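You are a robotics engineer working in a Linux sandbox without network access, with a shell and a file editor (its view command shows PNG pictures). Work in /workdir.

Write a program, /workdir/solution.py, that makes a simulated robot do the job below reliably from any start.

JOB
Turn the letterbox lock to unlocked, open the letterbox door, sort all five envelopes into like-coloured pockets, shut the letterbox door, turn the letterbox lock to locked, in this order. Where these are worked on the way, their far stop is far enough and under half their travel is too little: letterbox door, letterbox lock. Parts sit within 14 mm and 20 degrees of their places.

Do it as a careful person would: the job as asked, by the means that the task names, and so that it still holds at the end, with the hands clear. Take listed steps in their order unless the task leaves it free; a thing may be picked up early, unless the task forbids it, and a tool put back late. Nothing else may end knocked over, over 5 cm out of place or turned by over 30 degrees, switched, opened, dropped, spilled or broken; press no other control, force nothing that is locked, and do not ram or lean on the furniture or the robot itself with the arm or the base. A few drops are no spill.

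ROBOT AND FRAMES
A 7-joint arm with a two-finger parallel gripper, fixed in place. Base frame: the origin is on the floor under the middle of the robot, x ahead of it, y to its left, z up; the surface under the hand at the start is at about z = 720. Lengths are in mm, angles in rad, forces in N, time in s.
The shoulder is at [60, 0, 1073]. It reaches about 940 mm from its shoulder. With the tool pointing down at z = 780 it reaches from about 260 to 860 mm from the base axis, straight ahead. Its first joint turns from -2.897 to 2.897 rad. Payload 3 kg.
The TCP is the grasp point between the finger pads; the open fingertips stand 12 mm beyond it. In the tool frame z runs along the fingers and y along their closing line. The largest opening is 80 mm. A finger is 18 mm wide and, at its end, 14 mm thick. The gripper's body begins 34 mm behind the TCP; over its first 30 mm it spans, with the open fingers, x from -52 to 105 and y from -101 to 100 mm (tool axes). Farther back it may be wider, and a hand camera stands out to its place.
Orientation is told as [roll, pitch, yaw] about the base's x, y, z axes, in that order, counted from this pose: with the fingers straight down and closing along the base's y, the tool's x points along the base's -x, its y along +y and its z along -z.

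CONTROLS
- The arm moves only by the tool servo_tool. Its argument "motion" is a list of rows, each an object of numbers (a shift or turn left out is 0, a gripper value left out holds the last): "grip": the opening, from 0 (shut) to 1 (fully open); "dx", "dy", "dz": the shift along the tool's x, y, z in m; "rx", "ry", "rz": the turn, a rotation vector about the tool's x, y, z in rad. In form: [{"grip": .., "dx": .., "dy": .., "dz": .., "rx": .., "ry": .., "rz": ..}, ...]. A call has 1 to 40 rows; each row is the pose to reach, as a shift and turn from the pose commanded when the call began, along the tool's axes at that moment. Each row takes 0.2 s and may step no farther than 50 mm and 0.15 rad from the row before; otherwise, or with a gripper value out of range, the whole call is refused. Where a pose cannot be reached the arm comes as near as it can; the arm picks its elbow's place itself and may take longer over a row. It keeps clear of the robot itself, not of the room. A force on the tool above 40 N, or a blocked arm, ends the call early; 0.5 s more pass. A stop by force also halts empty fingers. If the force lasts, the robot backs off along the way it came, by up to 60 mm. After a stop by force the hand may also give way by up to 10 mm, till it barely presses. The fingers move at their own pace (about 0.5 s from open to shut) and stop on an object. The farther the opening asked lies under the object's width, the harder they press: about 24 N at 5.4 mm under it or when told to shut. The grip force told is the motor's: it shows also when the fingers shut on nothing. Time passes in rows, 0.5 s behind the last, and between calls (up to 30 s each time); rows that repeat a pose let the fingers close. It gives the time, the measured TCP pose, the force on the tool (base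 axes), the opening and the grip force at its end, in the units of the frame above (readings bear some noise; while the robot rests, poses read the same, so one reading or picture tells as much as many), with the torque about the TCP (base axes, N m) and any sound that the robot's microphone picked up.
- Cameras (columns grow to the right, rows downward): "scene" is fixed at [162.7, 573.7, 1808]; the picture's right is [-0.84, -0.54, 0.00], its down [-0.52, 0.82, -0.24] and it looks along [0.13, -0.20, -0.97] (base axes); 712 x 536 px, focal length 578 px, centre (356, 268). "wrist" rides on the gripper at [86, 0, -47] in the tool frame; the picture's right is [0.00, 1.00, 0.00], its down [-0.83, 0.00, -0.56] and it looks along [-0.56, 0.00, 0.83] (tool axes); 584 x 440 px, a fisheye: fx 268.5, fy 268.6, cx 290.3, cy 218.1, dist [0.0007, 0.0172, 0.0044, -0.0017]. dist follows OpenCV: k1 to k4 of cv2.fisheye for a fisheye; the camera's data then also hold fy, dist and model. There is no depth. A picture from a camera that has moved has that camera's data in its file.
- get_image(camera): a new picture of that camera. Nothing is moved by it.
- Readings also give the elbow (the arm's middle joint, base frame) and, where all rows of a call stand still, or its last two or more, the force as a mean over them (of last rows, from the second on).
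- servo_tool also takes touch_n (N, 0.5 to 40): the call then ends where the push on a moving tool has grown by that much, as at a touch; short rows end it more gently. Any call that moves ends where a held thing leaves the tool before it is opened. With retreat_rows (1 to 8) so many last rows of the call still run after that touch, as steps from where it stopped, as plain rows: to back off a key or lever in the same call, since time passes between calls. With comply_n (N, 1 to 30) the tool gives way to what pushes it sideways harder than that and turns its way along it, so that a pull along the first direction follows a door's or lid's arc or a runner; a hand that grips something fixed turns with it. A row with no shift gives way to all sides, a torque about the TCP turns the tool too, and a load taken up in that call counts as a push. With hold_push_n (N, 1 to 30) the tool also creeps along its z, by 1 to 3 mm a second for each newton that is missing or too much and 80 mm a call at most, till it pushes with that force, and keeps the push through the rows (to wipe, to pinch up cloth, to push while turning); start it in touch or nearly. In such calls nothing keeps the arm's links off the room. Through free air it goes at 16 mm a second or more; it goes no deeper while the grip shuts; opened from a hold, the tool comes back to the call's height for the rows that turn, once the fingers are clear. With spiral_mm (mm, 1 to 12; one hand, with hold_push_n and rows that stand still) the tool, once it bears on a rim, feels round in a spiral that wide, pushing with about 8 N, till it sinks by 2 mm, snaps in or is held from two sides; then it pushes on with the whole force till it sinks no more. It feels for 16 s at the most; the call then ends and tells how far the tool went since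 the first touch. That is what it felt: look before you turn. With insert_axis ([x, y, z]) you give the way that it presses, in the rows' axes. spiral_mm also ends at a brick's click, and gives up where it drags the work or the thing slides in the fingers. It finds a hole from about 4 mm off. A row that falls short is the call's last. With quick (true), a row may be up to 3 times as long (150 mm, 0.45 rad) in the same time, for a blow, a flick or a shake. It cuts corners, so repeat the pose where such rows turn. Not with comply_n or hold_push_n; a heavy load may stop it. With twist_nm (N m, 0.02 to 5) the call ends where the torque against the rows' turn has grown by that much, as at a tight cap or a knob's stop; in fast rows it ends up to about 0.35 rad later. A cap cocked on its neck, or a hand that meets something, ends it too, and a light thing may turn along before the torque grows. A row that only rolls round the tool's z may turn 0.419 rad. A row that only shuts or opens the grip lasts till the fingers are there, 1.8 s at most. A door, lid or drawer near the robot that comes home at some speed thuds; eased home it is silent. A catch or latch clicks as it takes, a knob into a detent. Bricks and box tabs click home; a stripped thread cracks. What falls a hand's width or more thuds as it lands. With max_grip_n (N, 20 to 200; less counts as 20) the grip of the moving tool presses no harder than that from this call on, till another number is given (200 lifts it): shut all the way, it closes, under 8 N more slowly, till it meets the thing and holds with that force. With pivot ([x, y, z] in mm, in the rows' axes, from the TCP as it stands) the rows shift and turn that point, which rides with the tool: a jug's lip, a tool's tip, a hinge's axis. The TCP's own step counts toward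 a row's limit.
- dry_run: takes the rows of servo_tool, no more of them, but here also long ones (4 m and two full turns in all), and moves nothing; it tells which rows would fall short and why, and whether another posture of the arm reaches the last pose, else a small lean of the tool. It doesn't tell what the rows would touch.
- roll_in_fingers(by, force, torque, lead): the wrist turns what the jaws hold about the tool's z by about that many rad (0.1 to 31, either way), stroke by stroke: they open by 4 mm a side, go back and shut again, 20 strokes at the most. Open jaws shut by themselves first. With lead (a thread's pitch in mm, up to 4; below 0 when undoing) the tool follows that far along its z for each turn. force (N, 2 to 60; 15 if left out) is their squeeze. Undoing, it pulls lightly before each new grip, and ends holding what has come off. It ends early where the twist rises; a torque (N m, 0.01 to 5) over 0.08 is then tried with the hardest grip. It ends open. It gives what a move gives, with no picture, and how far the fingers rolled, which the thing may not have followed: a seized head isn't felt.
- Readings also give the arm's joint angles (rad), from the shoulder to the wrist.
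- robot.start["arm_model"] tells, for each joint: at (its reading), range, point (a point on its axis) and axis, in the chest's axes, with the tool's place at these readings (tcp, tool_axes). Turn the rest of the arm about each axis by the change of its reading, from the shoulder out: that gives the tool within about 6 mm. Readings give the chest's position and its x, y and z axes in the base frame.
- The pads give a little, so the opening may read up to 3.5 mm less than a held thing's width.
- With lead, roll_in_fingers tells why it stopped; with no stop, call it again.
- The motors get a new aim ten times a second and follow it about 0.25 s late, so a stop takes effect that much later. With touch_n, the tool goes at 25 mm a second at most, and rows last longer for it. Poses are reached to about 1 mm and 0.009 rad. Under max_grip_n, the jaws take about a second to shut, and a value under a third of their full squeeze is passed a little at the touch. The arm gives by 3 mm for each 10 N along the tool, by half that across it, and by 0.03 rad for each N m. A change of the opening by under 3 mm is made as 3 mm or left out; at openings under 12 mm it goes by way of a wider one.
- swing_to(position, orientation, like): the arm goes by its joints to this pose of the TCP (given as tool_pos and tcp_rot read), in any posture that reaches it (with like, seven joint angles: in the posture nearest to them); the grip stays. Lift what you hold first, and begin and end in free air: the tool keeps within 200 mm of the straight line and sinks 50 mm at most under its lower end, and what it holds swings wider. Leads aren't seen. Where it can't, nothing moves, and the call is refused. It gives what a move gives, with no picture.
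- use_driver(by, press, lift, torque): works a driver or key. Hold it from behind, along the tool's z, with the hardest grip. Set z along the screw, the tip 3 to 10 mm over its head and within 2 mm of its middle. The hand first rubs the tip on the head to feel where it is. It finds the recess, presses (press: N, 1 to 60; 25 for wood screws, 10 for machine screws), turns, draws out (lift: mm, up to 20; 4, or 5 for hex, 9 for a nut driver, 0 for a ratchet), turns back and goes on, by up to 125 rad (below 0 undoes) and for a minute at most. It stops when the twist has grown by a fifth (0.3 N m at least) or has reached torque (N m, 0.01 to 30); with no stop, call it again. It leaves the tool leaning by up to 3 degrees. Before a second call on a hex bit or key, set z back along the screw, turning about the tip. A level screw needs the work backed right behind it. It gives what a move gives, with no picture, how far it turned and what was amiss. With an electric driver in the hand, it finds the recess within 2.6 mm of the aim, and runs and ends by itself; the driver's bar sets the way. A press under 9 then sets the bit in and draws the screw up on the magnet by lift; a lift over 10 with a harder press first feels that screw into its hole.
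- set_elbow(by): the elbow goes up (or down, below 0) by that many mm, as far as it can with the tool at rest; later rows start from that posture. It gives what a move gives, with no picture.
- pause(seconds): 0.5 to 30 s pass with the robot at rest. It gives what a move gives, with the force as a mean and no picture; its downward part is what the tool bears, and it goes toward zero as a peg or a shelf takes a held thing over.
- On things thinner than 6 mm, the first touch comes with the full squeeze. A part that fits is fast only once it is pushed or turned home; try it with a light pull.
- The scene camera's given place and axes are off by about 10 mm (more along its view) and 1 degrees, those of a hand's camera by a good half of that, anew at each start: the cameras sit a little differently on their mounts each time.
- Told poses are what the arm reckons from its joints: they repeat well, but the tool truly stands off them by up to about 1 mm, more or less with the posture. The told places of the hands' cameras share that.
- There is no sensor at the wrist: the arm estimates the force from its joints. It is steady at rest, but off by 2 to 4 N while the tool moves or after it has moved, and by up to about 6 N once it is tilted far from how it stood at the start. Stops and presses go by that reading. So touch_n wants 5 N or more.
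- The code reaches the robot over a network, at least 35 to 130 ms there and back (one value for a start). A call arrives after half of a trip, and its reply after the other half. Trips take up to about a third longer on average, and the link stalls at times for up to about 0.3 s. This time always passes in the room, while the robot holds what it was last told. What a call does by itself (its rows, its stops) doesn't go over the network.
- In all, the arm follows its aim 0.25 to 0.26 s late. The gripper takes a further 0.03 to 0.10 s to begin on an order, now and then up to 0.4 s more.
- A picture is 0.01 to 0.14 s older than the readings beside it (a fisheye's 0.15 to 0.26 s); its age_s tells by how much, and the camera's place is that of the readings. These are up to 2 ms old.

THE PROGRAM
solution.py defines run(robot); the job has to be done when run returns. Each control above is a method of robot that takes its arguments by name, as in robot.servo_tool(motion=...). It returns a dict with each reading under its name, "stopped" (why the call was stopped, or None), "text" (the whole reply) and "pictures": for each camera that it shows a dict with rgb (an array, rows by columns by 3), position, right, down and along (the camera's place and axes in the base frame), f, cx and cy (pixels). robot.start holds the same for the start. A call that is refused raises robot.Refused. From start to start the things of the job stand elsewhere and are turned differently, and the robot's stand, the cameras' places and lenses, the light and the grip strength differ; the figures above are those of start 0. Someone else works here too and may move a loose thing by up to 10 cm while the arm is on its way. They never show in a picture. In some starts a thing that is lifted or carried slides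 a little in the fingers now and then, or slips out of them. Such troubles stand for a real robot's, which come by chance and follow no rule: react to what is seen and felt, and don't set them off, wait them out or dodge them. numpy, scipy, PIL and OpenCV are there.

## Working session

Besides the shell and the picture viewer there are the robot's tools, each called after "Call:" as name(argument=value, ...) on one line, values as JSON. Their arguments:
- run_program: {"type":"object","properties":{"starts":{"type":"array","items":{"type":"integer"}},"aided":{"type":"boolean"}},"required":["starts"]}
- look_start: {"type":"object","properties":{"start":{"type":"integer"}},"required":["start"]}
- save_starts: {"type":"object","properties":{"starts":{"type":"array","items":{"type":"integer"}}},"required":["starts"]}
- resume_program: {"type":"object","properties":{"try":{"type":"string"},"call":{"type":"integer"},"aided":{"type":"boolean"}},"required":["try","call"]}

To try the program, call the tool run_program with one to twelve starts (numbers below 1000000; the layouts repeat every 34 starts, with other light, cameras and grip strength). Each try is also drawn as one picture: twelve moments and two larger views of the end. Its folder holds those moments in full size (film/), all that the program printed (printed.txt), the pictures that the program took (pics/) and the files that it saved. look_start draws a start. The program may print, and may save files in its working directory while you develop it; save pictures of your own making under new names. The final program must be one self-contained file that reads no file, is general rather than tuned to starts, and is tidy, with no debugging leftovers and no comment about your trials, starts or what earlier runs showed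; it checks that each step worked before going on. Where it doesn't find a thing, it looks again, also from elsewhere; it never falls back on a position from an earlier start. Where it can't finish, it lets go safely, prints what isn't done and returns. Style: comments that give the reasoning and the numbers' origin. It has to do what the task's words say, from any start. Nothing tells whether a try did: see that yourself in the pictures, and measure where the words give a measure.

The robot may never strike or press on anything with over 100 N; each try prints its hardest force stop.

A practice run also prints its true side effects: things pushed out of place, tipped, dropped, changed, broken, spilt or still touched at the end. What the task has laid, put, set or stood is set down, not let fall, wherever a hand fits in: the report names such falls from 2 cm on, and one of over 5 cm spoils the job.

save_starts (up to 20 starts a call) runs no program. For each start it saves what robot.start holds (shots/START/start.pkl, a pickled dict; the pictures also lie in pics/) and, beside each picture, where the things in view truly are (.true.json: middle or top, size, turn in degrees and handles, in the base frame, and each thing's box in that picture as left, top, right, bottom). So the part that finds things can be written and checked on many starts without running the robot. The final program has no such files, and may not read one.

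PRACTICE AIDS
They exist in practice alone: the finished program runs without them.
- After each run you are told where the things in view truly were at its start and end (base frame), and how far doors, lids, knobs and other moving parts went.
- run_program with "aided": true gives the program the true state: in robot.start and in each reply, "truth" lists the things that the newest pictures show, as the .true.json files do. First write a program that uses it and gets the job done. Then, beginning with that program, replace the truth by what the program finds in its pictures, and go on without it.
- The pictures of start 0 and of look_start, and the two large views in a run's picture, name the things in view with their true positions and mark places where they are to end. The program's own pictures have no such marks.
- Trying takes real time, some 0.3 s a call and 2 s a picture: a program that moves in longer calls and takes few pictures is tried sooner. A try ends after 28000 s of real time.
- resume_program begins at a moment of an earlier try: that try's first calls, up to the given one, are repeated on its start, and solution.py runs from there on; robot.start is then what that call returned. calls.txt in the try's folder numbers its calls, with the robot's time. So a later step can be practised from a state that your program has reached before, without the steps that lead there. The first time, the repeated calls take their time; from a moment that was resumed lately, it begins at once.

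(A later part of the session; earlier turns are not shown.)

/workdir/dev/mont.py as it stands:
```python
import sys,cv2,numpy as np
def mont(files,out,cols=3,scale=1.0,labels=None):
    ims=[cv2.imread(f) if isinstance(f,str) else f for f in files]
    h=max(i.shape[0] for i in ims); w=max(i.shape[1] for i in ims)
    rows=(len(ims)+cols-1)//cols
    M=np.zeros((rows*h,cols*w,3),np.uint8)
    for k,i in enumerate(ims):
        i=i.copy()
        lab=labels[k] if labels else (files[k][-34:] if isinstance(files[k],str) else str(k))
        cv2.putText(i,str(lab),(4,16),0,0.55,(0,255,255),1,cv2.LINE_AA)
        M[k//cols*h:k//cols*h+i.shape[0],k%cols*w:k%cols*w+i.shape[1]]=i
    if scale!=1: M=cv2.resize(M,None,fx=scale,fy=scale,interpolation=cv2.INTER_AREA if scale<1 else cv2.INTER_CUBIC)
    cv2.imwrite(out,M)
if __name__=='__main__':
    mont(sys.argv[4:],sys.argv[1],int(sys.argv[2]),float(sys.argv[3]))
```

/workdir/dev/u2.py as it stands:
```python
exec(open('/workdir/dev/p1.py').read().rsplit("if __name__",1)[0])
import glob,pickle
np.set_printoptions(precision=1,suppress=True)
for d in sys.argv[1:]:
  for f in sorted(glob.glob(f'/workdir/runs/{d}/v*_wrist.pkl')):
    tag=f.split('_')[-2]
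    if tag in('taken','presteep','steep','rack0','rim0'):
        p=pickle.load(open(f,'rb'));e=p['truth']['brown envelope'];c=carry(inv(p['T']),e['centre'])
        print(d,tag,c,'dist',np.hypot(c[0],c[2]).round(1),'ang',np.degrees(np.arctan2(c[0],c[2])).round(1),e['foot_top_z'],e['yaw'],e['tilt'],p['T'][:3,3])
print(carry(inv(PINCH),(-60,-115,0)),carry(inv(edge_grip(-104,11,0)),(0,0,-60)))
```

Call:
run_program(starts=[0,1,2,3,4,5,6,8], aided=true)

```text
start 0: the program ran to its end; ended at 482 s after 290 calls; force stops 0; side effects: none; picture: runs/025_start0/film.png
truly, at the start (base frame, mm): letterbox door middle [343.0, 609.0, 858.0], turned to 0.0 degrees (shut 0.0, open 112.0); sorting rack middle [605.0, 412.0, 776.0], turned 56.0 degrees; red envelope middle [371.0, 281.0, 781.0], turned -50.0 degrees; purple envelope middle [322.0, 240.0, 781.0], turned -50.0 degrees; orange envelope middle [396.0, 302.0, 781.0], turned -50.0 degrees; teal envelope middle [347.0, 261.0, 781.0], turned -50.0 degrees; black key middle [358.0, 552.0, 863.0], turned 23.0 degrees; letterbox middle [384.0, 627.0, 866.0], turned -67.0 degrees; letter stand middle [356.0, 269.0, 738.0], turned -50.0 degrees
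truly, at the end (base frame, mm): letterbox lock middle [336.0, 560.0, 863.0], turned to 0.3 degrees (shut 0.0, open 90.0); letterbox door middle [283.0, 601.0, 858.0], turned to 0.2 degrees (shut 0.0, open 112.0); sorting rack middle [605.0, 412.0, 776.0], turned 56.0 degrees; brown envelope middle [654.0, 377.0, 791.0], turned 56.0 degrees; red envelope middle [628.0, 397.0, 796.0], turned 56.0 degrees; purple envelope middle [601.0, 415.0, 806.0], turned 56.0 degrees; orange envelope middle [574.0, 432.0, 816.0], turned 56.0 degrees; teal envelope middle [548.0, 450.0, 826.0], turned 56.0 degrees; black key middle [319.0, 554.0, 863.0], turned 46.0 degrees; letterbox middle [313.0, 633.0, 866.0], turned -43.0 degrees; letter stand middle [357.0, 269.0, 738.0], turned -50.0 degrees
truly, parts that move: letterbox door turns from 0 (shut) to 112 (open) degrees: 0 at the start, 0 to 112 on the way, 0.2 at the end; letterbox lock turns from 0 (shut) to 90 (open) degrees: 0 at the start, 0 to 89.5 on the way, 0.3 at the end; letter scale tare button slides from 0 (shut) to 2 (open) mm: -0 at the start, -0 to -0 on the way, -0 at the end
] y55 t115 [745.0, 955.0] 
taken t 353.3 op 0.5 23.5 box [313.0, 635.0, 866.0] -43.0 0 door 108.8 lock 89.5 env [  14.8 -122.9  247. ] y56 t118 [864.0, 1070.0] 
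steepen 0 0 3.4
presteep t 359.9 op 0.5 23.8 box [313.0, 635.0, 866.0] -43.0 0 door 108.8 lock 89.5 env [ 214.7 -253.7  253. ] y13 t90 [893.0, 1053.0] 
down t 363.7 op 0.5 24.3 box [313.0, 635.0, 866.0] -43.0 0 door 108.8 lock 89.5 env [ 215.5 -253.   123. ] y13 t90 [763.0, 923.0] 
pivoted t 368.5 op 0.5 24.3 box [313.0, 635.0, 866.0] -43.0 0 door 108.8 lock 89.5 env [ 190.5 -258.5   99. ] y13 t90 [756.0, 882.0] 
steep t 371.2 op 0.5 24.2 box [313.0, 635.0, 866.0] -43.0 0 door 108.8 lock 89.5 env [ 190.5 -258.5  228. ] y13 t90 [884.0, 1012.0] 
place (0, -10, 0)
rack0 t 381.8 op 0.4 24.2 box [313.0, 635.0, 866.0] -43.0 0 door 108.8 lock 89.5 env [442.2  40.5 228. ] y99 t99 [873.0, 1023.0] 
rim0 t 383.7 op 0.4 23.8 box [313.0, 635.0, 866.0] -43.0 0 door 108.8 lock 89.5 env [428.7  38.8 154. ] y99 t100 [800.0, 949.0] 
touched False [-0.9 -0.1  0.5] [2.2, 0.2, 1.3]
in t 391.7 op 0.5 23.9 box [313.0, 635.0, 866.0] -43.0 0 door 108.8 lock 89.5 env [423.9  43.9  71. ] y99 t99 [732.0, 851.0] 
placed0 t 396.0 op 10.6 0.0 box [313.0, 635.0, 866.0] -43.0 0 door 108.8 lock 89.5 env [425.3  43.9  71. ] y99 t101 [732.0, 850.0] 
push (0, 0)
pushed t 426.3 op 0.0 16.7 box [313.0, 635.0, 866.0] -43.0 0 door 0.3 lock 89.5 env [425.3  43.9  71. ] y99 t101 [732.0, 850.0] 
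key (45, 90, 45)
key t 449.4 op 80.0 0.0 box [313.0, 635.0, 866.0] -43.0 0 door 0.3 lock 89.5 env [425.3  43.9  71. ] y99 t101 [732.0, 850.0] 
gripped t 455.2 op 5.6 23.9 box [313.0, 635.0, 866.0] -43.0 0 door 0.2 lock 89.5 env [425.3  43.9  71. ] y99 t101 [732.0, 850.0] 
turned t 459.3 op 5.2 23.9 box [313.0, 635.0, 866.0] -43.0 0 door 0.1 lock 58.4 env [425.3  43.9  71. ] y99 t101 [732.0, 850.0] 
keyleft t 462.6 op 24.2 0.0 box [313.0, 635.0, 866.0] -43.0 0 door 0.1 lock 58.3 env [425.3  43.9  71. ] y99 t101 [732.0, 850.0] 
key (45, 45, -13.0)
key t 465.8 op 80.0 0.1 box [313.0, 635.0, 866.0] -43.0 0 door 0.1 lock 58.3 env [425.3  43.9  71. ] y99 t101 [732.0, 850.0] 
gripped t 471.5 op 5.2 23.6 box [313.0, 635.0, 866.0] -43.0 0 door 0.0 lock 56.9 env [425.3  43.9  71. ] y99 t101 [732.0, 850.0] 
turned t 478.9 op 5.3 24.6 box [314.0, 634.0, 866.0] -43.0 0 door -0.0 lock 0.4 env [425.3  43.9  71. ] y99 t101 [732.0, 850.0] 
keyleft t 482.2 op 24.2 0.2 box [313.0, 633.0, 866.0] -43.0 0 door 0.2 lock 0.3 env [424.   45.3  71. ] y99 t101 [732.0, 850.0]

start 1: the program ran to its end; ended at 466 s after 260 calls; force stops 0; side effects: none; picture: runs/025_start1/film.png
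truly, at the start (base frame, mm): letterbox door middle [346.0, 665.0, 858.0], turned to 0.0 degrees (shut 0.0, open 112.0); sorting rack middle [624.0, 547.0, 776.0], turned 74.0 degrees; red envelope middle [516.0, 308.0, 781.0], turned -56.0 degrees; purple envelope middle [463.0, 273.0, 781.0], turned -56.0 degrees; orange envelope middle [543.0, 326.0, 781.0], turned -56.0 degrees; teal envelope middle [489.0, 290.0, 781.0], turned -56.0 degrees; black key middle [385.0, 620.0, 863.0], turned 49.0 degrees; letterbox middle [375.0, 699.0, 866.0], turned -41.0 degrees
truly, at the end (base frame, mm): letterbox lock middle [389.0, 632.0, 863.0], turned to 0.6 degrees (shut 0.0, open 90.0); letterbox door middle [325.0, 652.0, 858.0], turned to 0.0 degrees (shut 0.0, open 112.0); sorting rack middle [624.0, 547.0, 776.0], turned 74.0 degrees; brown envelope middle [682.0, 530.0, 791.0], turned 74.0 degrees; red envelope middle [650.0, 540.0, 796.0], turned -106.0 degrees; purple envelope middle [619.0, 549.0, 806.0], turned -106.0 degrees; orange envelope middle [589.0, 558.0, 816.0], turned -106.0 degrees; teal envelope middle [558.0, 567.0, 826.0], turned -106.0 degrees; black key middle [376.0, 620.0, 863.0], turned 67.0 degrees; letterbox middle [343.0, 693.0, 866.0], turned -23.0 degrees; letter stand middle [500.0, 297.0, 738.0], turned -56.0 degrees
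truly, parts that move: letterbox door turns from 0 (shut) to 112 (open) degrees: 0 at the start, 0 to 112 on the way, 0 at the end; letterbox lock turns from 0 (shut) to 90 (open) degrees: 0 at the start, 0 to 89.2 on the way, 0.6 at the end
 ] y57 t108 [724.0, 942.0] 
hook t 323.7 op 79.8 0.1 box [375.0, 699.0, 866.0] -41.0 0 door 111.8 lock 89.2 env [-32.6 -31.  113. ] y57 t108 [724.0, 942.0] 
tipped t 323.7 op 79.8 0.1 box [375.0, 699.0, 866.0] -41.0 0 door 111.8 lock 89.2 env [-31.9 -30.4 113. ] y57 t108 [724.0, 942.0] 
prepinch t 327.2 op 79.8 0.2 box [375.0, 699.0, 866.0] -41.0 0 door 111.8 lock 89.2 env [-31.9 -30.4 113. ] y57 t108 [724.0, 942.0] 
pinched t 336.8 op 0.3 31.9 box [374.0, 697.0, 867.0] -41.0 1 door 110.4 lock 89.2 env [-14.   -8.2 127. ] y53 t106 [735.0, 959.0] 
taken t 343.8 op 0.3 32.5 box [343.0, 692.0, 866.0] -24.0 0 door 109.0 lock 89.2 env [  10.4 -148.6  249. ] y63 t118 [866.0, 1073.0] 
steepen 0 48 3.2
presteep t 354.5 op 0.3 31.9 box [343.0, 692.0, 866.0] -24.0 0 door 109.0 lock 89.2 env [ 236.3 -282.3  251. ] y-12 t90 [892.0, 1050.0] 
down t 358.3 op 0.3 32.1 box [343.0, 692.0, 866.0] -24.0 0 door 109.0 lock 89.2 env [ 235.3 -282.7  120. ] y-12 t90 [761.0, 920.0] 
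pivoted t 361.7 op 0.3 31.9 box [343.0, 692.0, 866.0] -24.0 0 door 109.0 lock 89.2 env [ 213.6 -278.2   97. ] y-12 t90 [756.0, 878.0] 
steep t 364.6 op 0.3 31.8 box [343.0, 692.0, 866.0] -24.0 0 door 109.0 lock 89.2 env [ 212.3 -277.7  225. ] y-12 t90 [882.0, 1008.0] 
place (0, -10, 0)
rack0 t 379.6 op 0.3 31.6 box [343.0, 692.0, 866.0] -24.0 0 door 109.0 lock 89.2 env [392.4 -13.6 224. ] y98 t100 [870.0, 1018.0] 
rim0 t 381.6 op 0.3 32.3 box [343.0, 692.0, 866.0] -24.0 0 door 109.0 lock 89.2 env [379.9 -14.8 151. ] y98 t100 [798.0, 945.0] 
touched True [ 0.6 -0.2  3.7] [0.8, 0.0, -0.3]
in t 390.2 op 0.3 31.9 box [343.0, 692.0, 866.0] -24.0 0 door 109.0 lock 89.2 env [374.3  -9.6  71. ] y98 t100 [732.0, 850.0] 
placed0 t 394.7 op 10.5 0.0 box [343.0, 692.0, 866.0] -24.0 0 door 109.0 lock 89.2 env [375.6 -10.1  71. ] y98 t101 [732.0, 850.0] 
push (0, 0)
pushed t 424.0 op 0.0 22.8 box [343.0, 692.0, 866.0] -24.0 0 door 0.3 lock 89.2 env [375.6 -10.1  71. ] y98 t101 [732.0, 850.0] 
key (45, 90, -13.0)
key t 443.4 op 80.1 0.1 box [343.0, 692.0, 866.0] -24.0 0 door 0.3 lock 89.2 env [375.6 -10.1  71. ] y98 t101 [732.0, 850.0] 
gripped t 450.4 op 5.6 31.7 box [343.0, 693.0, 866.0] -24.0 0 door 0.1 lock 89.2 env [375.6 -10.1  71. ] y98 t101 [732.0, 850.0] 
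turned t 461.9 op 5.2 32.1 box [343.0, 693.0, 866.0] -23.0 0 door 0.0 lock 0.6 env [375.6 -10.1  71. ] y98 t101 [732.0, 850.0] 
keyleft t 465.3 op 24.1 0.0 box [343.0, 693.0, 866.0] -23.0 0 door 0.0 lock 0.6 env [375.7 -17.6  71. ] y97 t101 [732.0, 850.0]

start 2: the program ran to its end; ended at 471 s after 279 calls; force stops 0; side effects: none; picture: runs/025_start2/film.png
truly, at the start (base frame, mm): letterbox door middle [315.0, 694.0, 858.0], turned to 0.0 degrees (shut 0.0, open 112.0); sorting rack middle [555.0, 555.0, 776.0], turned 23.0 degrees; red envelope middle [368.0, 416.0, 781.0], turned -56.0 degrees; purple envelope middle [315.0, 380.0, 781.0], turned -56.0 degrees; orange envelope middle [394.0, 434.0, 781.0], turned -56.0 degrees; teal envelope middle [341.0, 398.0, 781.0], turned -56.0 degrees
truly, at the end (base frame, mm): letterbox lock middle [349.0, 647.0, 863.0], turned to 0.0 degrees (shut 0.0, open 90.0); letterbox door middle [291.0, 680.0, 858.0], turned to 0.0 degrees (shut 0.0, open 112.0); sorting rack middle [555.0, 555.0, 776.0], turned 23.0 degrees; brown envelope middle [577.0, 498.0, 791.0], turned 23.0 degrees; red envelope middle [566.0, 530.0, 796.0], turned 23.0 degrees; purple envelope middle [553.0, 559.0, 806.0], turned 23.0 degrees; orange envelope middle [541.0, 589.0, 816.0], turned 23.0 degrees; teal envelope middle [527.0, 618.0, 826.0], turned 23.0 degrees; black key middle [334.0, 638.0, 863.0], turned 55.0 degrees; letterbox middle [316.0, 716.0, 866.0], turned -35.0 degrees; letter stand middle [353.0, 406.0, 738.0], turned -56.0 degrees
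truly, parts that move: letterbox door turns from 0 (shut) to 112 (open) degrees: 0 at the start, 0 to 109 on the way, 0 at the end; letterbox lock turns from 0 (shut) to 90 (open) degrees: 0 at the start, 0 to 89.9 on the way, 0 at the end
y58 t108 [724.0, 942.0] 
hook t 329.5 op 80.0 0.1 box [351.0, 719.0, 866.0] -54.0 0 door 107.8 lock 89.9 env [-32.3 -30.9 113. ] y58 t108 [724.0, 942.0] 
tipped t 329.5 op 80.0 0.1 box [351.0, 719.0, 866.0] -54.0 0 door 107.8 lock 89.9 env [-32.3 -30.9 113. ] y58 t108 [724.0, 942.0] 
prepinch t 333.7 op 80.0 0.0 box [351.0, 719.0, 866.0] -54.0 0 door 107.8 lock 89.9 env [-32.3 -30.9 113. ] y58 t108 [724.0, 942.0] 
pinched t 343.4 op 0.3 33.5 box [350.0, 719.0, 866.0] -54.0 0 door 107.9 lock 89.9 env [ -9.5  -7.9 127. ] y48 t107 [735.0, 959.0] 
taken t 350.4 op 0.3 34.1 box [316.0, 717.0, 866.0] -36.0 0 door 109.0 lock 89.9 env [  11.2 -146.4  248. ] y59 t118 [863.0, 1072.0] 
steepen 1 0 3.4
presteep t 364.4 op 0.3 33.9 box [316.0, 717.0, 866.0] -36.0 0 door 109.0 lock 89.9 env [ 264.5 -273.8  254. ] y140 t90 [898.0, 1050.0] 
down t 368.5 op 0.3 34.2 box [316.0, 717.0, 866.0] -36.0 0 door 109.0 lock 89.9 env [ 264.5 -273.8  124. ] y140 t90 [768.0, 920.0] 
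pivoted t 373.3 op 0.3 34.1 box [316.0, 717.0, 866.0] -36.0 0 door 109.0 lock 89.9 env [ 284.8 -290.    97. ] y140 t90 [756.0, 878.0] 
steep t 376.1 op 0.3 34.2 box [316.0, 717.0, 866.0] -36.0 0 door 109.0 lock 89.9 env [ 285.4 -290.8  226. ] y140 t90 [882.0, 1009.0] 
place (0, -10, 0)
rack0 t 389.3 op 0.3 34.5 box [316.0, 717.0, 866.0] -36.0 0 door 109.0 lock 89.9 env [350.7 -36.9 226. ] y59 t100 [873.0, 1020.0] 
rim0 t 391.2 op 0.3 34.3 box [316.0, 717.0, 866.0] -36.0 0 door 109.0 lock 89.9 env [339.4 -31.6 151. ] y59 t100 [797.0, 945.0] 
touched True [ 0.2 -0.3  3.3] [-0.1, -1.5, 1.6]
in t 399.6 op 0.3 33.9 box [316.0, 717.0, 866.0] -36.0 0 door 109.0 lock 89.9 env [339.3 -23.   71. ] y59 t100 [732.0, 851.0] 
placed0 t 404.0 op 10.2 0.2 box [316.0, 717.0, 866.0] -36.0 0 door 109.0 lock 89.9 env [339.9 -23.8  71. ] y59 t101 [732.0, 850.0] 
push (0, 0)
pushed t 431.4 op 0.0 24.1 box [316.0, 717.0, 866.0] -36.0 0 door 0.0 lock 89.9 env [339.9 -23.8  71. ] y59 t101 [732.0, 850.0] 
key (51, 90, -13.0)
key t 450.1 op 80.0 0.0 box [316.0, 717.0, 866.0] -36.0 0 door 0.0 lock 89.9 env [339.9 -23.8  71. ] y59 t101 [732.0, 850.0] 
gripped t 455.9 op 5.6 34.4 box [316.0, 716.0, 866.0] -36.0 0 door -0.0 lock 89.9 env [339.9 -23.8  71. ] y59 t101 [732.0, 850.0] 
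turned t 467.3 op 5.0 33.9 box [317.0, 716.0, 866.0] -35.0 0 door -0.0 lock -0.0 env [339.9 -23.8  71. ] y59 t101 [732.0, 850.0] 
keyleft t 470.7 op 24.2 0.0 box [316.0, 716.0, 866.0] -35.0 0 door 0.0 lock 0.0 env [338.8 -28.9  71. ] y58 t101 [732.0, 850.0]

start 3: the program ran to its end; ended at 446 s after 265 calls; force stops 0; side effects: none; picture: runs/025_start3/film.png
truly, at the start (base frame, mm): letterbox door middle [382.0, 552.0, 858.0], turned to 0.0 degrees (shut 0.0, open 112.0); sorting rack middle [594.0, 335.0, 776.0], turned 137.0 degrees; brown envelope middle [417.0, 590.0, 832.0], turned -124.0 degrees; red envelope middle [559.0, 106.0, 781.0], turned -54.0 degrees; purple envelope middle [508.0, 69.0, 781.0], turned -54.0 degrees; orange envelope middle [585.0, 125.0, 781.0], turned -54.0 degrees; teal envelope middle [534.0, 87.0, 781.0], turned -54.0 degrees; black key middle [425.0, 511.0, 863.0], turned 56.0 degrees; letterbox middle [407.0, 589.0, 866.0], turned -34.0 degrees; letter stand middle [544.0, 95.0, 738.0], turned -54.0 degrees
truly, at the end (base frame, mm): letterbox lock middle [391.0, 497.0, 863.0], turned to 1.6 degrees (shut 0.0, open 90.0); letterbox door middle [323.0, 497.0, 858.0], turned to 0.0 degrees (shut 0.0, open 112.0); sorting rack middle [594.0, 335.0, 776.0], turned 137.0 degrees; brown envelope middle [633.0, 380.0, 791.0], turned -43.0 degrees; red envelope middle [613.0, 353.0, 796.0], turned 137.0 degrees; purple envelope middle [590.0, 330.0, 806.0], turned -43.0 degrees; orange envelope middle [568.0, 307.0, 816.0], turned -43.0 degrees; teal envelope middle [547.0, 284.0, 826.0], turned -43.0 degrees; black key middle [381.0, 482.0, 863.0], turned 84.0 degrees; letterbox middle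 [328.0, 541.0, 866.0], turned -6.0 degrees; letter stand middle [543.0, 94.0, 738.0], turned -54.0 degrees
truly, parts that move: letterbox door turns from 0 (shut) to 112 (open) degrees: 0 at the start, 0 to 112 on the way, 0 at the end; letterbox lock turns from 0 (shut) to 90 (open) degrees: 0 at the start, 0 to 89.4 on the way, 1.6 at the end

taken t 314.4 op 0.4 22.1 box [328.0, 540.0, 866.0] -6.0 0 door 108.8 lock 89.4 env [  24.3 -107.   248. ] y50 t118 [864.0, 1072.0] 
steepen 0 0 3.5
presteep t 329.1 op 0.4 22.7 box [328.0, 540.0, 866.0] -6.0 0 door 108.8 lock 89.4 env [ 200.8 -389.1  251. ] y-28 t90 [894.0, 1049.0] 
down t 333.0 op 0.4 21.9 box [328.0, 540.0, 866.0] -6.0 0 door 108.8 lock 89.4 env [ 199.9 -390.2  121. ] y-28 t90 [764.0, 919.0] 
pivoted t 337.8 op 0.4 22.0 box [328.0, 540.0, 866.0] -6.0 0 door 108.8 lock 89.4 env [ 178.4 -377.4   97. ] y-28 t90 [756.0, 878.0] 
steep t 340.6 op 0.4 21.9 box [328.0, 540.0, 866.0] -6.0 0 door 108.8 lock 89.4 env [ 177.5 -378.5  226. ] y-28 t90 [885.0, 1007.0] 
place (180, -10, 0)
rack0 t 348.1 op 0.4 22.5 box [328.0, 540.0, 866.0] -6.0 0 door 108.8 lock 89.4 env [ 325.3 -110.6  225. ] y-37 t80 [874.0, 1017.0] 
rim0 t 350.0 op 0.4 22.2 box [328.0, 540.0, 866.0] -6.0 0 door 108.8 lock 89.4 env [ 318.4 -121.4  152. ] y-37 t80 [800.0, 944.0] 
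touched True [0.2 0.8 4.4] [-0.1, 1.6, 1.8]
in t 358.2 op 0.4 22.2 box [328.0, 540.0, 866.0] -6.0 0 door 108.8 lock 89.4 env [ 319.1 -127.3   71. ] y-37 t80 [732.0, 850.0] 
placed0 t 362.6 op 10.5 0.1 box [328.0, 540.0, 866.0] -6.0 0 door 108.8 lock 89.4 env [ 320.1 -127.2   71. ] y-37 t79 [732.0, 850.0] 
push (0, 0)
pushed t 388.6 op 0.0 15.5 box [328.0, 540.0, 866.0] -6.0 0 door 0.0 lock 89.4 env [ 320.1 -127.2   71. ] y-37 t79 [732.0, 850.0] 
key (51, 90, 45)
key t 402.9 op 80.0 0.1 box [328.0, 540.0, 866.0] -6.0 0 door 0.0 lock 89.4 env [ 320.1 -127.2   71. ] y-37 t79 [732.0, 850.0] 
gripped t 409.5 op 5.5 22.3 box [328.0, 540.0, 866.0] -6.0 0 door 0.0 lock 89.4 env [ 320.1 -127.2   71. ] y-37 t79 [732.0, 850.0] 
turned t 413.4 op 5.5 21.8 box [327.0, 540.0, 866.0] -6.0 0 door 0.0 lock 58.9 env [ 320.1 -127.2   71. ] y-37 t79 [732.0, 850.0] 
keyleft t 416.8 op 24.2 0.1 box [328.0, 541.0, 866.0] -6.0 0 door 0.0 lock 58.9 env [ 320.2 -128.2   71. ] y-37 t79 [732.0, 850.0] 
key (56, 45, -13.0)
key t 429.0 op 80.0 0.1 box [328.0, 541.0, 866.0] -6.0 0 door 0.0 lock 58.9 env [ 320.2 -128.2   71. ] y-37 t79 [732.0, 850.0] 
gripped t 435.4 op 5.1 21.8 box [328.0, 541.0, 866.0] -6.0 0 door 0.0 lock 57.6 env [ 320.2 -128.2   71. ] y-37 t79 [732.0, 850.0] 
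turned t 442.8 op 5.5 22.3 box [328.0, 541.0, 866.0] -6.0 0 door -0.0 lock 1.8 env [ 320.2 -128.2   71. ] y-37 t79 [732.0, 850.0] 
keyleft t 446.2 op 24.2 0.1 box [328.0, 541.0, 866.0] -6.0 0 door 0.0 lock 1.6 env [ 320.2 -128.2   71. ] y-37 t79 [732.0, 850.0]

start 4: the program ran to its end; ended at 50 s after 41 calls; force stops 0; side effects: none; picture: runs/025_start4/film.png
truly, at the start (base frame, mm): letterbox lock middle [355.0, 641.0, 863.0], turned to 0.0 degrees (shut 0.0, open 90.0); letterbox door middle [324.0, 700.0, 858.0], turned to 0.0 degrees (shut 0.0, open 112.0); sorting rack middle [560.0, 536.0, 776.0], turned 46.0 degrees; red envelope middle [351.0, 354.0, 781.0], turned -41.0 degrees; purple envelope middle [310.0, 306.0, 781.0], turned -41.0 degrees; orange envelope middle [372.0, 379.0, 781.0], turned -41.0 degrees; teal envelope middle [330.0, 330.0, 781.0], turned -41.0 degrees; letter stand middle [339.0, 340.0, 738.0], turned -41.0 degrees; black key middle [338.0, 642.0, 863.0], turned 22.0 degrees; rubber stamp middle [636.0, 262.0, 759.0], turned -57.0 degrees; letterbox middle [365.0, 717.0, 866.0], turned -68.0 degrees
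truly, at the end (base frame, mm): letterbox door middle [324.0, 700.0, 858.0], turned to 0.0 degrees (shut 0.0, open 112.0); sorting rack middle [560.0, 536.0, 776.0], turned 46.0 degrees; red envelope middle [351.0, 354.0, 781.0], turned -41.0 degrees; purple envelope middle [310.0, 306.0, 781.0], turned -41.0 degrees; orange envelope middle [372.0, 379.0, 781.0], turned -41.0 degrees; teal envelope middle [330.0, 330.0, 781.0], turned -41.0 degrees; black key middle [338.0, 642.0, 863.0], turned 22.0 degrees; letterbox middle [365.0, 717.0, 866.0], turned -68.0 degrees
truly, parts that move: letterbox lock turns from 0 (shut) to 90 (open) degrees: 0 at the start, 0 to 0 on the way, 0 at the end; letterbox door turns from 0 (shut) to 112 (open) degrees: 0 at the start, 0 to 0 on the way, 0 at the end
survey t 1.6 op 80.1 0.2 box [365.0, 717.0, 866.0] -68.0 0 door 0.0 lock 0.0 env [  7.5   7.8 112. ] y-90 t70 [724.0, 940.0] 
door0 t 6.7 op 80.1 0.0 box [365.0, 717.0, 866.0] -68.0 0 door 0.0 lock 0.0 env [  7.5   7.8 112. ] y-90 t70 [724.0, 940.0] 
door1 t 11.8 op 80.1 0.1 box [365.0, 717.0, 866.0] -68.0 0 door 0.0 lock 0.0 env [  7.5   7.8 112. ] y-90 t70 [724.0, 940.0] 
door2 t 20.8 op 80.1 0.0 box [365.0, 717.0, 866.0] -68.0 0 door 0.0 lock 0.0 env [  7.5   7.8 112. ] y-90 t70 [724.0, 940.0] 
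door3 t 24.7 op 80.1 0.1 box [365.0, 717.0, 866.0] -68.0 0 door 0.0 lock 0.0 env [  7.5   7.8 112. ] y-90 t70 [724.0, 940.0] 
door4 t 35.3 op 80.1 0.1 box [365.0, 717.0, 866.0] -68.0 0 door 0.0 lock 0.0 env [  7.5   7.8 112. ] y-90 t70 [724.0, 940.0] 
door5 t 41.2 op 80.1 0.0 box [365.0, 717.0, 866.0] -68.0 0 door 0.0 lock 0.0 env [  7.5   7.8 112. ] y-90 t70 [724.0, 940.0] 
Traceback (most recent call last):
  File "solution.py", line 846, in run
    try: j.run()
         ~~~~~^^
  File "solution.py", line 778, in run
    self.turn_key(0, 90 + KEY_PLAY)
    ~~~~~~~~~~~~~^^^^^^^^^^^^^^^^^^
  File "solution.py", line 512, in turn_key
    option = options[self.enter([stroke(*o) for o in options], 'box', 3.3)]
                     ~~~~~~~~~~^^^^^^^^^^^^^^^^^^^^^^^^^^^^^^^^^^^^^^^^^^^
  File "solution.py", line 494, in enter
    self.arm.travel(q, self.obstacles())
    ~~~~~~~~~~~~~~~^^^^^^^^^^^^^^^^^^^^^
  File "solution.py", line 364, in travel
    raise Trouble('the arm does not take the posture asked for')
<run_path>.Trouble: the arm does not take the posture asked for

start 5: the program ran to its end; ended at 434 s after 255 calls; force stops 0; side effects: none; picture: runs/025_start5/film.png
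truly, at the start (base frame, mm): letterbox lock middle [435.0, 560.0, 863.0], turned to 0.0 degrees (shut 0.0, open 90.0); letterbox door middle [415.0, 624.0, 858.0], turned to 0.0 degrees (shut 0.0, open 112.0); sorting rack middle [643.0, 410.0, 776.0], turned -9.0 degrees; red envelope middle [470.0, 215.0, 781.0], turned -54.0 degrees; purple envelope middle [418.0, 178.0, 781.0], turned -54.0 degrees; orange envelope middle [496.0, 234.0, 781.0], turned -54.0 degrees; teal envelope middle [444.0, 196.0, 781.0], turned -54.0 degrees; letter stand middle [454.0, 204.0, 738.0], turned -54.0 degrees
truly, at the end (base frame, mm): letterbox lock middle [380.0, 584.0, 863.0], turned to 0.0 degrees (shut 0.0, open 90.0); letterbox door middle [333.0, 632.0, 858.0], turned to 0.0 degrees (shut 0.0, open 112.0); sorting rack middle [643.0, 410.0, 776.0], turned -9.0 degrees; brown envelope middle [629.0, 351.0, 791.0], turned -9.0 degrees; red envelope middle [638.0, 383.0, 796.0], turned -9.0 degrees; purple envelope middle [643.0, 415.0, 806.0], turned -9.0 degrees; orange envelope middle [650.0, 446.0, 816.0], turned -9.0 degrees; teal envelope middle [653.0, 478.0, 826.0], turned -9.0 degrees; black key middle [363.0, 580.0, 863.0], turned 39.0 degrees; letterbox middle [368.0, 659.0, 866.0], turned -52.0 degrees; letter stand middle [453.0, 203.0, 738.0], turned -54.0 degrees
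truly, parts that move: letterbox lock turns from 0 (shut) to 90 (open) degrees: 0 at the start, 0 to 90 on the way, 0 at the end; letterbox door turns from 0 (shut) to 112 (open) degrees: 0 at the start, 0 to 112 on the way, 0 at the end
4.0, 959.0] 
taken t 322.3 op 0.3 41.1 box [369.0, 658.0, 866.0] -52.0 0 door 108.9 lock 90.0 env [  25.9 -106.5  251. ] y51 t118 [867.0, 1075.0] 
steepen 0 0 3.4
presteep t 327.7 op 0.3 41.3 box [369.0, 658.0, 866.0] -52.0 0 door 108.9 lock 90.0 env [ 343.6 -234.2  255. ] y18 t90 [897.0, 1053.0] 
down t 331.6 op 0.3 41.6 box [369.0, 658.0, 866.0] -52.0 0 door 108.9 lock 90.0 env [ 343.6 -234.2  124. ] y18 t90 [766.0, 922.0] 
pivoted t 336.4 op 0.3 40.9 box [369.0, 658.0, 866.0] -52.0 0 door 108.9 lock 90.0 env [ 319.5 -240.7   98. ] y18 t90 [756.0, 880.0] 
steep t 339.2 op 0.3 41.4 box [369.0, 658.0, 866.0] -52.0 0 door 108.9 lock 90.0 env [ 318.9 -241.5  226. ] y18 t90 [881.0, 1010.0] 
place (0, -10, 0)
rack0 t 343.0 op 0.3 40.6 box [369.0, 658.0, 866.0] -52.0 0 door 108.9 lock 90.0 env [408.1   1.  226. ] y43 t100 [870.0, 1021.0] 
rim0 t 345.1 op 0.3 40.8 box [369.0, 658.0, 866.0] -52.0 0 door 108.9 lock 90.0 env [399.9   9.9 151. ] y43 t100 [796.0, 946.0] 
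EARLY TOUCH
touched True [ 2.4 -3.4 29.1] [2.5, 1.1, 1.6]
in t 352.5 op 0.3 40.7 box [369.0, 658.0, 866.0] -52.0 0 door 108.9 lock 90.0 env [404.8  16.2  94. ] y42 t100 [750.0, 877.0] 
placed0 t 356.8 op 10.2 0.1 box [369.0, 658.0, 866.0] -52.0 0 door 108.9 lock 90.0 env [402.   15.9  71. ] y43 t101 [732.0, 850.0] 
push (0, 0)
pushed t 381.8 op 0.0 29.9 box [369.0, 658.0, 866.0] -52.0 0 door 0.0 lock 90.0 env [402.   15.9  71. ] y43 t101 [732.0, 850.0] 
key (45, 90, 45)
key t 400.1 op 79.9 0.0 box [369.0, 658.0, 866.0] -52.0 0 door 0.0 lock 90.0 env [402.   15.9  71. ] y43 t101 [732.0, 850.0] 
gripped t 406.2 op 5.4 40.9 box [369.0, 658.0, 866.0] -52.0 0 door -0.0 lock 90.0 env [402.   15.9  71. ] y43 t101 [732.0, 850.0] 
turned t 410.2 op 5.1 40.7 box [368.0, 659.0, 866.0] -52.0 0 door 0.0 lock 56.9 env [402.   15.9  71. ] y43 t101 [732.0, 850.0] 
keyleft t 413.6 op 24.1 0.0 box [368.0, 659.0, 866.0] -52.0 0 door 0.0 lock 56.8 env [403.4  16.   71. ] y43 t101 [732.0, 850.0] 
key (45, 45, -13.0)
key t 416.7 op 79.9 0.0 box [368.0, 659.0, 866.0] -52.0 0 door 0.0 lock 56.8 env [403.4  16.   71. ] y43 t101 [732.0, 850.0] 
gripped t 422.6 op 4.8 41.4 box [368.0, 659.0, 866.0] -52.0 0 door 0.1 lock 54.2 env [403.4  16.   71. ] y43 t101 [732.0, 850.0] 
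turned t 430.0 op 4.8 41.3 box [368.0, 659.0, 866.0] -52.0 0 door 0.0 lock -0.0 env [403.4  16.   71. ] y43 t101 [732.0, 850.0] 
keyleft t 433.4 op 23.8 0.1 box [368.0, 659.0, 866.0] -52.0 0 door 0.0 lock 0.0 env [403.4  16.   71. ] y43 t101 [732.0, 850.0]

start 6: the program ran to its end; ended at 423 s after 254 calls; force stops 0; side effects: none; picture: runs/025_start6/film.png
truly, at the start (base frame, mm): letterbox door middle [318.0, 712.0, 858.0], turned to 0.0 degrees (shut 0.0, open 112.0); sorting rack middle [603.0, 531.0, 776.0], turned -19.0 degrees; red envelope middle [422.0, 410.0, 781.0], turned -32.0 degrees; purple envelope middle [387.0, 356.0, 781.0], turned -32.0 degrees; orange envelope middle [439.0, 437.0, 781.0], turned -32.0 degrees; teal envelope middle [404.0, 383.0, 781.0], turned -32.0 degrees; letter stand middle [411.0, 394.0, 738.0], turned -32.0 degrees
truly, at the end (base frame, mm): letterbox lock middle [338.0, 658.0, 863.0], turned to 1.9 degrees (shut 0.0, open 90.0); letterbox door middle [294.0, 710.0, 858.0], turned to 0.0 degrees (shut 0.0, open 112.0); sorting rack middle [603.0, 531.0, 776.0], turned -19.0 degrees; brown envelope middle [580.0, 475.0, 791.0], turned -19.0 degrees; red envelope middle [593.0, 506.0, 796.0], turned -19.0 degrees; purple envelope middle [604.0, 536.0, 806.0], turned -19.0 degrees; orange envelope middle [615.0, 566.0, 816.0], turned -19.0 degrees; teal envelope middle [626.0, 596.0, 826.0], turned 161.0 degrees; black key middle [320.0, 656.0, 863.0], turned 33.0 degrees; letterbox middle [331.0, 734.0, 866.0], turned -56.0 degrees; letter stand middle [412.0, 395.0, 738.0], turned -32.0 degrees
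truly, parts that move: letterbox door turns from 0 (shut) to 112 (open) degrees: 0 at the start, 0 to 112 on the way, 0 at the end; letterbox lock turns from 0 (shut) to 90 (open) degrees: 0 at the start, 0 to 88.2 on the way, 1.9 at the end
3. ] y57 t108 [724.0, 942.0] 
hook t 295.4 op 79.9 0.1 box [361.0, 724.0, 866.0] -73.0 0 door 112.0 lock 88.2 env [-32.4 -30.9 113. ] y57 t108 [724.0, 942.0] 
tipped t 295.4 op 79.9 0.1 box [361.0, 724.0, 866.0] -73.0 0 door 112.0 lock 88.2 env [-32.1 -29.9 113. ] y57 t108 [724.0, 942.0] 
prepinch t 299.5 op 79.9 0.1 box [361.0, 724.0, 866.0] -73.0 0 door 112.0 lock 88.2 env [-32.1 -29.9 113. ] y57 t108 [724.0, 942.0] 
pinched t 308.9 op 0.5 26.2 box [359.0, 724.0, 867.0] -73.0 1 door 110.5 lock 88.2 env [-13.7  -7.3 127. ] y52 t106 [735.0, 959.0] 
taken t 315.9 op 0.5 26.1 box [331.0, 736.0, 866.0] -56.0 0 door 109.3 lock 88.2 env [  10.3 -149.3  248. ] y62 t118 [864.0, 1072.0] 
steepen 0 20 3.4
presteep t 333.3 op 0.5 26.2 box [331.0, 736.0, 866.0] -56.0 0 door 109.3 lock 88.2 env [ 277.  -172.3  251. ] y44 t90 [892.0, 1049.0] 
down t 337.1 op 0.5 26.0 box [331.0, 736.0, 866.0] -56.0 0 door 109.3 lock 88.2 env [ 277.5 -171.5  121. ] y44 t90 [763.0, 920.0] 
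pivoted t 340.5 op 0.5 25.8 box [331.0, 736.0, 866.0] -56.0 0 door 109.3 lock 88.2 env [ 260.5 -187.8   97. ] y44 t90 [756.0, 878.0] 
steep t 343.3 op 0.5 26.7 box [331.0, 736.0, 866.0] -56.0 0 door 109.3 lock 88.2 env [ 260.  -188.6  227. ] y44 t90 [885.0, 1008.0] 
place (0, -10, 0)
rack0 t 345.9 op 0.5 26.1 box [331.0, 736.0, 866.0] -56.0 0 door 109.3 lock 88.2 env [360.8  44.9 226. ] y37 t100 [873.0, 1019.0] 
rim0 t 347.8 op 0.5 25.5 box [331.0, 736.0, 866.0] -56.0 0 door 109.3 lock 88.2 env [352.5  54.1 153. ] y37 t100 [800.0, 945.0] 
touched True [-0.2  0.4  3.4] [2.2, -1.0, 2.4]
in t 356.2 op 0.5 25.5 box [331.0, 736.0, 866.0] -56.0 0 door 109.3 lock 88.2 env [355.3  61.9  72. ] y37 t100 [732.0, 851.0] 
placed0 t 360.3 op 10.6 0.0 box [331.0, 736.0, 866.0] -56.0 0 door 109.3 lock 88.2 env [355.6  60.5  71. ] y37 t101 [732.0, 850.0] 
push (0, 10)
pushed t 386.1 op 0.0 18.1 box [331.0, 736.0, 866.0] -56.0 0 door 0.2 lock 88.2 env [355.6  60.5  71. ] y37 t101 [732.0, 850.0] 
key (45, 90, -13.0)
key t 402.1 op 79.7 0.0 box [331.0, 736.0, 866.0] -56.0 0 door 0.2 lock 88.2 env [355.6  60.5  71. ] y37 t101 [732.0, 850.0] 
gripped t 408.0 op 5.5 26.3 box [331.0, 736.0, 866.0] -56.0 0 door 0.1 lock 88.2 env [355.6  60.5  71. ] y37 t101 [732.0, 850.0] 
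turned t 419.4 op 5.3 26.5 box [331.0, 734.0, 866.0] -56.0 0 door -0.0 lock 2.0 env [355.6  60.5  71. ] y37 t101 [732.0, 850.0] 
keyleft t 422.7 op 24.2 0.0 box [331.0, 734.0, 866.0] -56.0 0 door 0.0 lock 1.9 env [354.   61.6  71. ] y37 t101 [732.0, 850.0]

start 8: the program ran to its end; ended at 471 s after 285 calls; force stops 0; side effects: none; picture: runs/025_start8/film.png
truly, at the start (base frame, mm): letterbox door middle [260.0, 529.0, 858.0], turned to 0.0 degrees (shut 0.0, open 112.0); sorting rack middle [561.0, 373.0, 776.0], turned -62.0 degrees; red envelope middle [426.0, 196.0, 781.0], turned -70.0 degrees; purple envelope middle [366.0, 174.0, 781.0], turned -70.0 degrees; orange envelope middle [456.0, 206.0, 781.0], turned -70.0 degrees; teal envelope middle [396.0, 185.0, 781.0], turned -70.0 degrees; letterbox middle [281.0, 569.0, 866.0], turned -27.0 degrees; black key middle [309.0, 494.0, 863.0], turned 63.0 degrees
truly, at the end (base frame, mm): letterbox lock middle [308.0, 506.0, 863.0], turned to 1.8 degrees (shut 0.0, open 90.0); letterbox door middle [241.0, 509.0, 858.0], turned to 0.0 degrees (shut 0.0, open 112.0); sorting rack middle [561.0, 373.0, 776.0], turned -62.0 degrees; brown envelope middle [509.0, 344.0, 791.0], turned 118.0 degrees; red envelope middle [538.0, 361.0, 796.0], turned -62.0 degrees; purple envelope middle [566.0, 377.0, 807.0], turned -62.0 degrees; orange envelope middle [594.0, 391.0, 816.0], turned -62.0 degrees; teal envelope middle [622.0, 406.0, 826.0], turned -62.0 degrees; black key middle [298.0, 491.0, 863.0], turned 81.0 degrees; letterbox middle [248.0, 553.0, 866.0], turned -9.0 degrees; letter stand middle [408.0, 189.0, 738.0], turned -70.0 degrees
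truly, parts that move: letterbox door turns from 0 (shut) to 112 (open) degrees: 0 at the start, 0 to 112 on the way, 0 at the end; letterbox lock turns from 0 (shut) to 90 (open) degrees: 0 at the start, 0 to 88 on the way, 1.8 at the end
n t 331.6 op 0.3 30.3 box [248.0, 553.0, 866.0] -9.0 0 door 110.1 lock 88.0 env [ -10.8 -142.5  179. ] y62 t118 [796.0, 1002.0] 
steepen 0 20 3.4
presteep t 344.9 op 0.3 29.8 box [248.0, 553.0, 866.0] -9.0 0 door 110.1 lock 88.0 env [ 163.2 -289.   249. ] y-41 t90 [889.0, 1048.0] 
down t 348.7 op 0.3 29.5 box [248.0, 553.0, 866.0] -9.0 0 door 110.1 lock 88.0 env [ 162.2 -289.2  118. ] y-41 t90 [758.0, 918.0] 
pivoted t 352.1 op 0.3 30.1 box [248.0, 553.0, 866.0] -9.0 0 door 110.1 lock 88.0 env [ 145.7 -274.6   96. ] y-41 t90 [756.0, 876.0] 
steep t 354.8 op 0.3 29.6 box [248.0, 553.0, 866.0] -9.0 0 door 110.1 lock 88.0 env [ 145.7 -274.6  226. ] y-41 t90 [886.0, 1006.0] 
place (180, -10, 0)
rack0 t 362.0 op 0.3 30.1 box [248.0, 553.0, 866.0] -9.0 0 door 110.1 lock 88.0 env [ 278.7 -180.6  225. ] y127 t80 [874.0, 1017.0] 
rim0 t 363.8 op 0.3 30.4 box [248.0, 553.0, 866.0] -9.0 0 door 110.1 lock 88.0 env [ 289.6 -172.8  152. ] y127 t80 [800.0, 943.0] 
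touched True [-0.3 -0.2  5.4] [-0.4, -0.7, -0.6]
in t 372.0 op 0.3 30.4 box [248.0, 553.0, 866.0] -9.0 0 door 110.1 lock 88.0 env [ 291.5 -165.4   71. ] y127 t80 [732.0, 850.0] 
placed0 t 376.3 op 10.4 0.0 box [248.0, 553.0, 866.0] -9.0 0 door 110.1 lock 88.0 env [ 290.5 -165.6   71. ] y127 t79 [732.0, 850.0] 
push (0, 0)
pushed t 403.7 op 0.0 21.1 box [248.0, 553.0, 866.0] -9.0 0 door 0.0 lock 88.0 env [ 290.5 -165.6   71. ] y127 t79 [732.0, 850.0] 
key (45, 90, 45)
key t 421.0 op 79.8 0.1 box [248.0, 553.0, 866.0] -9.0 0 door 0.0 lock 88.0 env [ 290.5 -165.6   71. ] y127 t79 [732.0, 850.0] 
gripped t 426.8 op 5.6 30.1 box [248.0, 553.0, 866.0] -9.0 0 door 0.0 lock 88.0 env [ 290.5 -165.6   71. ] y127 t79 [732.0, 850.0] 
turned t 430.7 op 5.1 29.7 box [248.0, 553.0, 866.0] -9.0 0 door 0.1 lock 59.7 env [ 290.5 -165.6   71. ] y127 t79 [732.0, 850.0] 
keyleft t 434.0 op 24.2 0.0 box [248.0, 553.0, 866.0] -9.0 0 door 0.2 lock 59.7 env [ 290.5 -165.6   71. ] y127 t79 [732.0, 850.0] 
key (51, 45, -13.0)
key t 454.1 op 80.0 0.1 box [248.0, 553.0, 866.0] -9.0 0 door 0.2 lock 59.7 env [ 290.5 -165.6   71. ] y127 t79 [732.0, 850.0] 
gripped t 460.5 op 5.1 29.9 box [248.0, 552.0, 866.0] -9.0 0 door 0.0 lock 58.2 env [ 290.5 -165.6   71. ] y127 t79 [732.0, 850.0] 
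turned t 467.9 op 5.1 30.0 box [248.0, 553.0, 866.0] -9.0 0 door 0.1 lock 2.0 env [ 290.5 -165.6   71. ] y127 t79 [732.0, 850.0] 
keyleft t 471.2 op 24.2 0.0 box [248.0, 553.0, 866.0] -9.0 0 door 0.0 lock 1.8 env [ 290.5 -165.6   71. ] y127 t79 [732.0, 850.0]
```

```bash
cd /workdir/runs; for d in 023_start7 023_start9 022_start0 025_start0 025_start1 025_start3 025_start5; do echo $d; grep -E '^(tipped|pinched|taken|SLIP|EARLY|TOUCH)' $d/printed.txt; done; cd ../dev; python u2.py 025_start1 023_start7; grep -n "SLIP" -A3 ../runs/025*/printed.txt | cut -c1-400; tail -22 ../runs/025_start4/calls.txt | cut -c1-260
```

```text
023_start7
tipped t 317.2 op 79.9 0.1 box [347.0, 573.0, 866.0] -57.0 0 door 112.0 lock 88.2 env [-33.2 -30.9 113. ] y57 t108 [724.0, 942.0] 
pinched t 331.2 op 0.3 32.7 box [347.0, 573.0, 866.0] -57.0 0 door 112.0 lock 88.2 env [ -9.2   2.4 131. ] y61 t107 [740.0, 961.0] 
taken t 337.4 op 0.3 32.9 box [347.0, 573.0, 866.0] -57.0 0 door 112.0 lock 88.2 env [  15.2 -156.5  180. ] y85 t118 [798.0, 1002.0] 
EARLY TOUCH
023_start9
tipped t 346.6 op 80.0 0.1 box [405.0, 656.0, 866.0] -26.0 0 door 111.6 lock 90.0 env [-31.6 -31.  113. ] y58 t109 [724.0, 942.0] 
pinched t 360.4 op 0.3 29.6 box [405.0, 656.0, 866.0] -26.0 0 door 111.6 lock 90.0 env [ -8.    0.5 130. ] y57 t108 [741.0, 960.0] 
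taken t 367.5 op 0.3 29.7 box [405.0, 656.0, 866.0] -26.0 0 door 112.0 lock 90.0 env [  37.3 -158.7  249. ] y83 t118 [867.0, 1071.0] 
EARLY TOUCH
022_start0
tipped t 269.2 op 79.6 0.1 box [384.0, 627.0, 866.0] -67.0 0 door 111.8 lock 88.6 env [-33.5 -30.3 113. ] y57 t108 [724.0, 942.0] 
pinched t 282.5 op 0.4 24.2 box [384.0, 627.0, 866.0] -67.0 0 door 111.8 lock 88.6 env [ -9.5   0.8 130. ] y58 t108 [741.0, 960.0] 
taken t 289.5 op 0.4 24.2 box [384.0, 627.0, 866.0] -67.0 0 door 112.0 lock 88.6 env [  -3.8 -147.2  250. ] y84 t118 [869.0, 1072.0] 
025_start0
tipped t 332.9 op 80.0 0.0 box [382.0, 629.0, 866.0] -68.0 0 door 111.2 lock 89.5 env [-31.7 -30.3 113. ] y58 t109 [724.0, 942.0] 
pinched t 346.3 op 0.4 24.3 box [379.0, 627.0, 867.0] -68.0 2 door 111.0 lock 89.5 env [ -9.5  -4.8 130. ] y55 t115 [745.0, 955.0] 
taken t 353.3 op 0.5 23.5 box [313.0, 635.0, 866.0] -43.0 0 door 108.8 lock 89.5 env [  14.8 -122.9  247. ] y56 t118 [864.0, 1070.0] 
025_start1
tipped t 323.7 op 79.8 0.1 box [375.0, 699.0, 866.0] -41.0 0 door 111.8 lock 89.2 env [-31.9 -30.4 113. ] y57 t108 [724.0, 942.0] 
pinched t 336.8 op 0.3 31.9 box [374.0, 697.0, 867.0] -41.0 1 door 110.4 lock 89.2 env [-14.   -8.2 127. ] y53 t106 [735.0, 959.0] 
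taken t 343.8 op 0.3 32.5 box [343.0, 692.0, 866.0] -24.0 0 door 109.0 lock 89.2 env [  10.4 -148.6  249. ] y63 t118 [866.0, 1073.0] 
025_start3
tipped t 294.4 op 80.0 0.1 box [407.0, 588.0, 866.0] -34.0 0 door 112.0 lock 89.4 env [-33.4 -31.  113. ] y58 t108 [724.0, 942.0] 
pinched t 307.4 op 0.4 22.3 box [405.0, 586.0, 867.0] -34.0 1 door 111.9 lock 89.4 env [-14.1  -9.5 126. ] y51 t106 [734.0, 958.0] 
taken t 314.4 op 0.4 22.1 box [328.0, 540.0, 866.0] -6.0 0 door 108.8 lock 89.4 env [  24.3 -107.   248. ] y50 t118 [864.0, 1072.0] 
025_start5
EARLY TOUCH
tipped t 301.4 op 79.9 0.1 box [458.0, 633.0, 866.0] -80.0 0 door 112.0 lock 90.0 env [-32.8 -30.8 113. ] y57 t108 [724.0, 942.0] 
pinched t 315.2 op 0.3 40.8 box [455.0, 633.0, 867.0] -80.0 1 door 111.0 lock 90.0 env [-13.7  -8.7 127. ] y50 t106 [734.0, 959.0] 
taken t 322.3 op 0.3 41.1 box [369.0, 658.0, 866.0] -52.0 0 door 108.9 lock 90.0 env [  25.9 -106.5  251. ] y51 t118 [867.0, 1075.0] 
EARLY TOUCH
025_start1 taken [  7.9   2.6 113. ] dist 113.2 ang 4.0 [866.0, 1072.0] 39.0 118 [ 284.9  482.3 1058. ]
025_start1 presteep [  7.2  -0.6 113.9] dist 114.1 ang 3.6 [892.0, 1050.0] -36.0 90 [ 369.5  391.8 1038.7]
025_start1 steep [ 27.7   0.1 110.3] dist 113.7 ang 14.1 [882.0, 1008.0] -36.0 90 [342.9 411.1 998.4]
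025_start1 rack0 [ 30.    0.3 111.8] dist 115.8 ang 15.0 [871.0, 1019.0] 74.0 100 [ 678.4  424.7 1007.1]
025_start1 rim0 [ 29.1   0.2 112.7] dist 116.4 ang 14.5 [798.0, 945.0] 74.0 100 [666.4 427.6 934. ]
023_start7 taken [ 11.8   2.1 120.7] dist 121.3 ang 5.6 [798.0, 1002.0] 28.0 118 [193.3 407.6 996.1]
023_start7 presteep [ 10.9   0.1 122.8] dist 123.3 ang 5.1 [884.0, 1052.0] -34.0 90 [ 263.9  319.4 1038.4]
023_start7 steep [113.7  -0.1  52.2] dist 125.1 ang 65.3 [884.0, 1008.0] -34.0 90 [236.8 337.4 998.4]
023_start7 rack0 [113.3   1.   53.2] dist 125.2 ang 64.8 [869.0, 1017.0] 130.0 100 [ 694.6  335.7 1007.3]
023_start7 rim0 [114.1   0.6  53.2] dist 125.9 ang 65.0 [796.0, 943.0] 130.0 99 [685.2 326.2 934.3]
[  5.6  -0.  114.8] [104.  -0.  49.]
16 20.8 s swing_to
17 20.9 s get_image
18 23.2 s swing_to
19 24.7 s swing_to
20 24.8 s get_image
21 26.4 s swing_to
22 27.8 s swing_to
23 29.3 s swing_to
24 30.8 s swing_to
25 32.3 s swing_to
26 33.8 s swing_to
27 35.3 s swing_to
28 35.3 s get_image
29 36.9 s swing_to
30 38.3 s swing_to
31 39.8 s swing_to
32 41.2 s swing_to
33 41.3 s get_image
34 42.6 s servo_tool
35 45.2 s swing_to
36 47.4 s swing_to
37 48.9 s swing_to
```

```bash
cd /workdir/dev; python mont.py m1.png 3 1 ../runs/025_start1/v3[3-6]*wrist.png ../runs/023_start7/v3[56]*wrist.png; ls ../runs/025_start1/film
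```

```text
00_0s.png
01_19s.png
02_38s.png
03_67s.png
04_95s.png
05_124s.png
06_151s.png
07_202s.png
08_254s.png
09_321s.png
10_382s.png
11_466s.png
```

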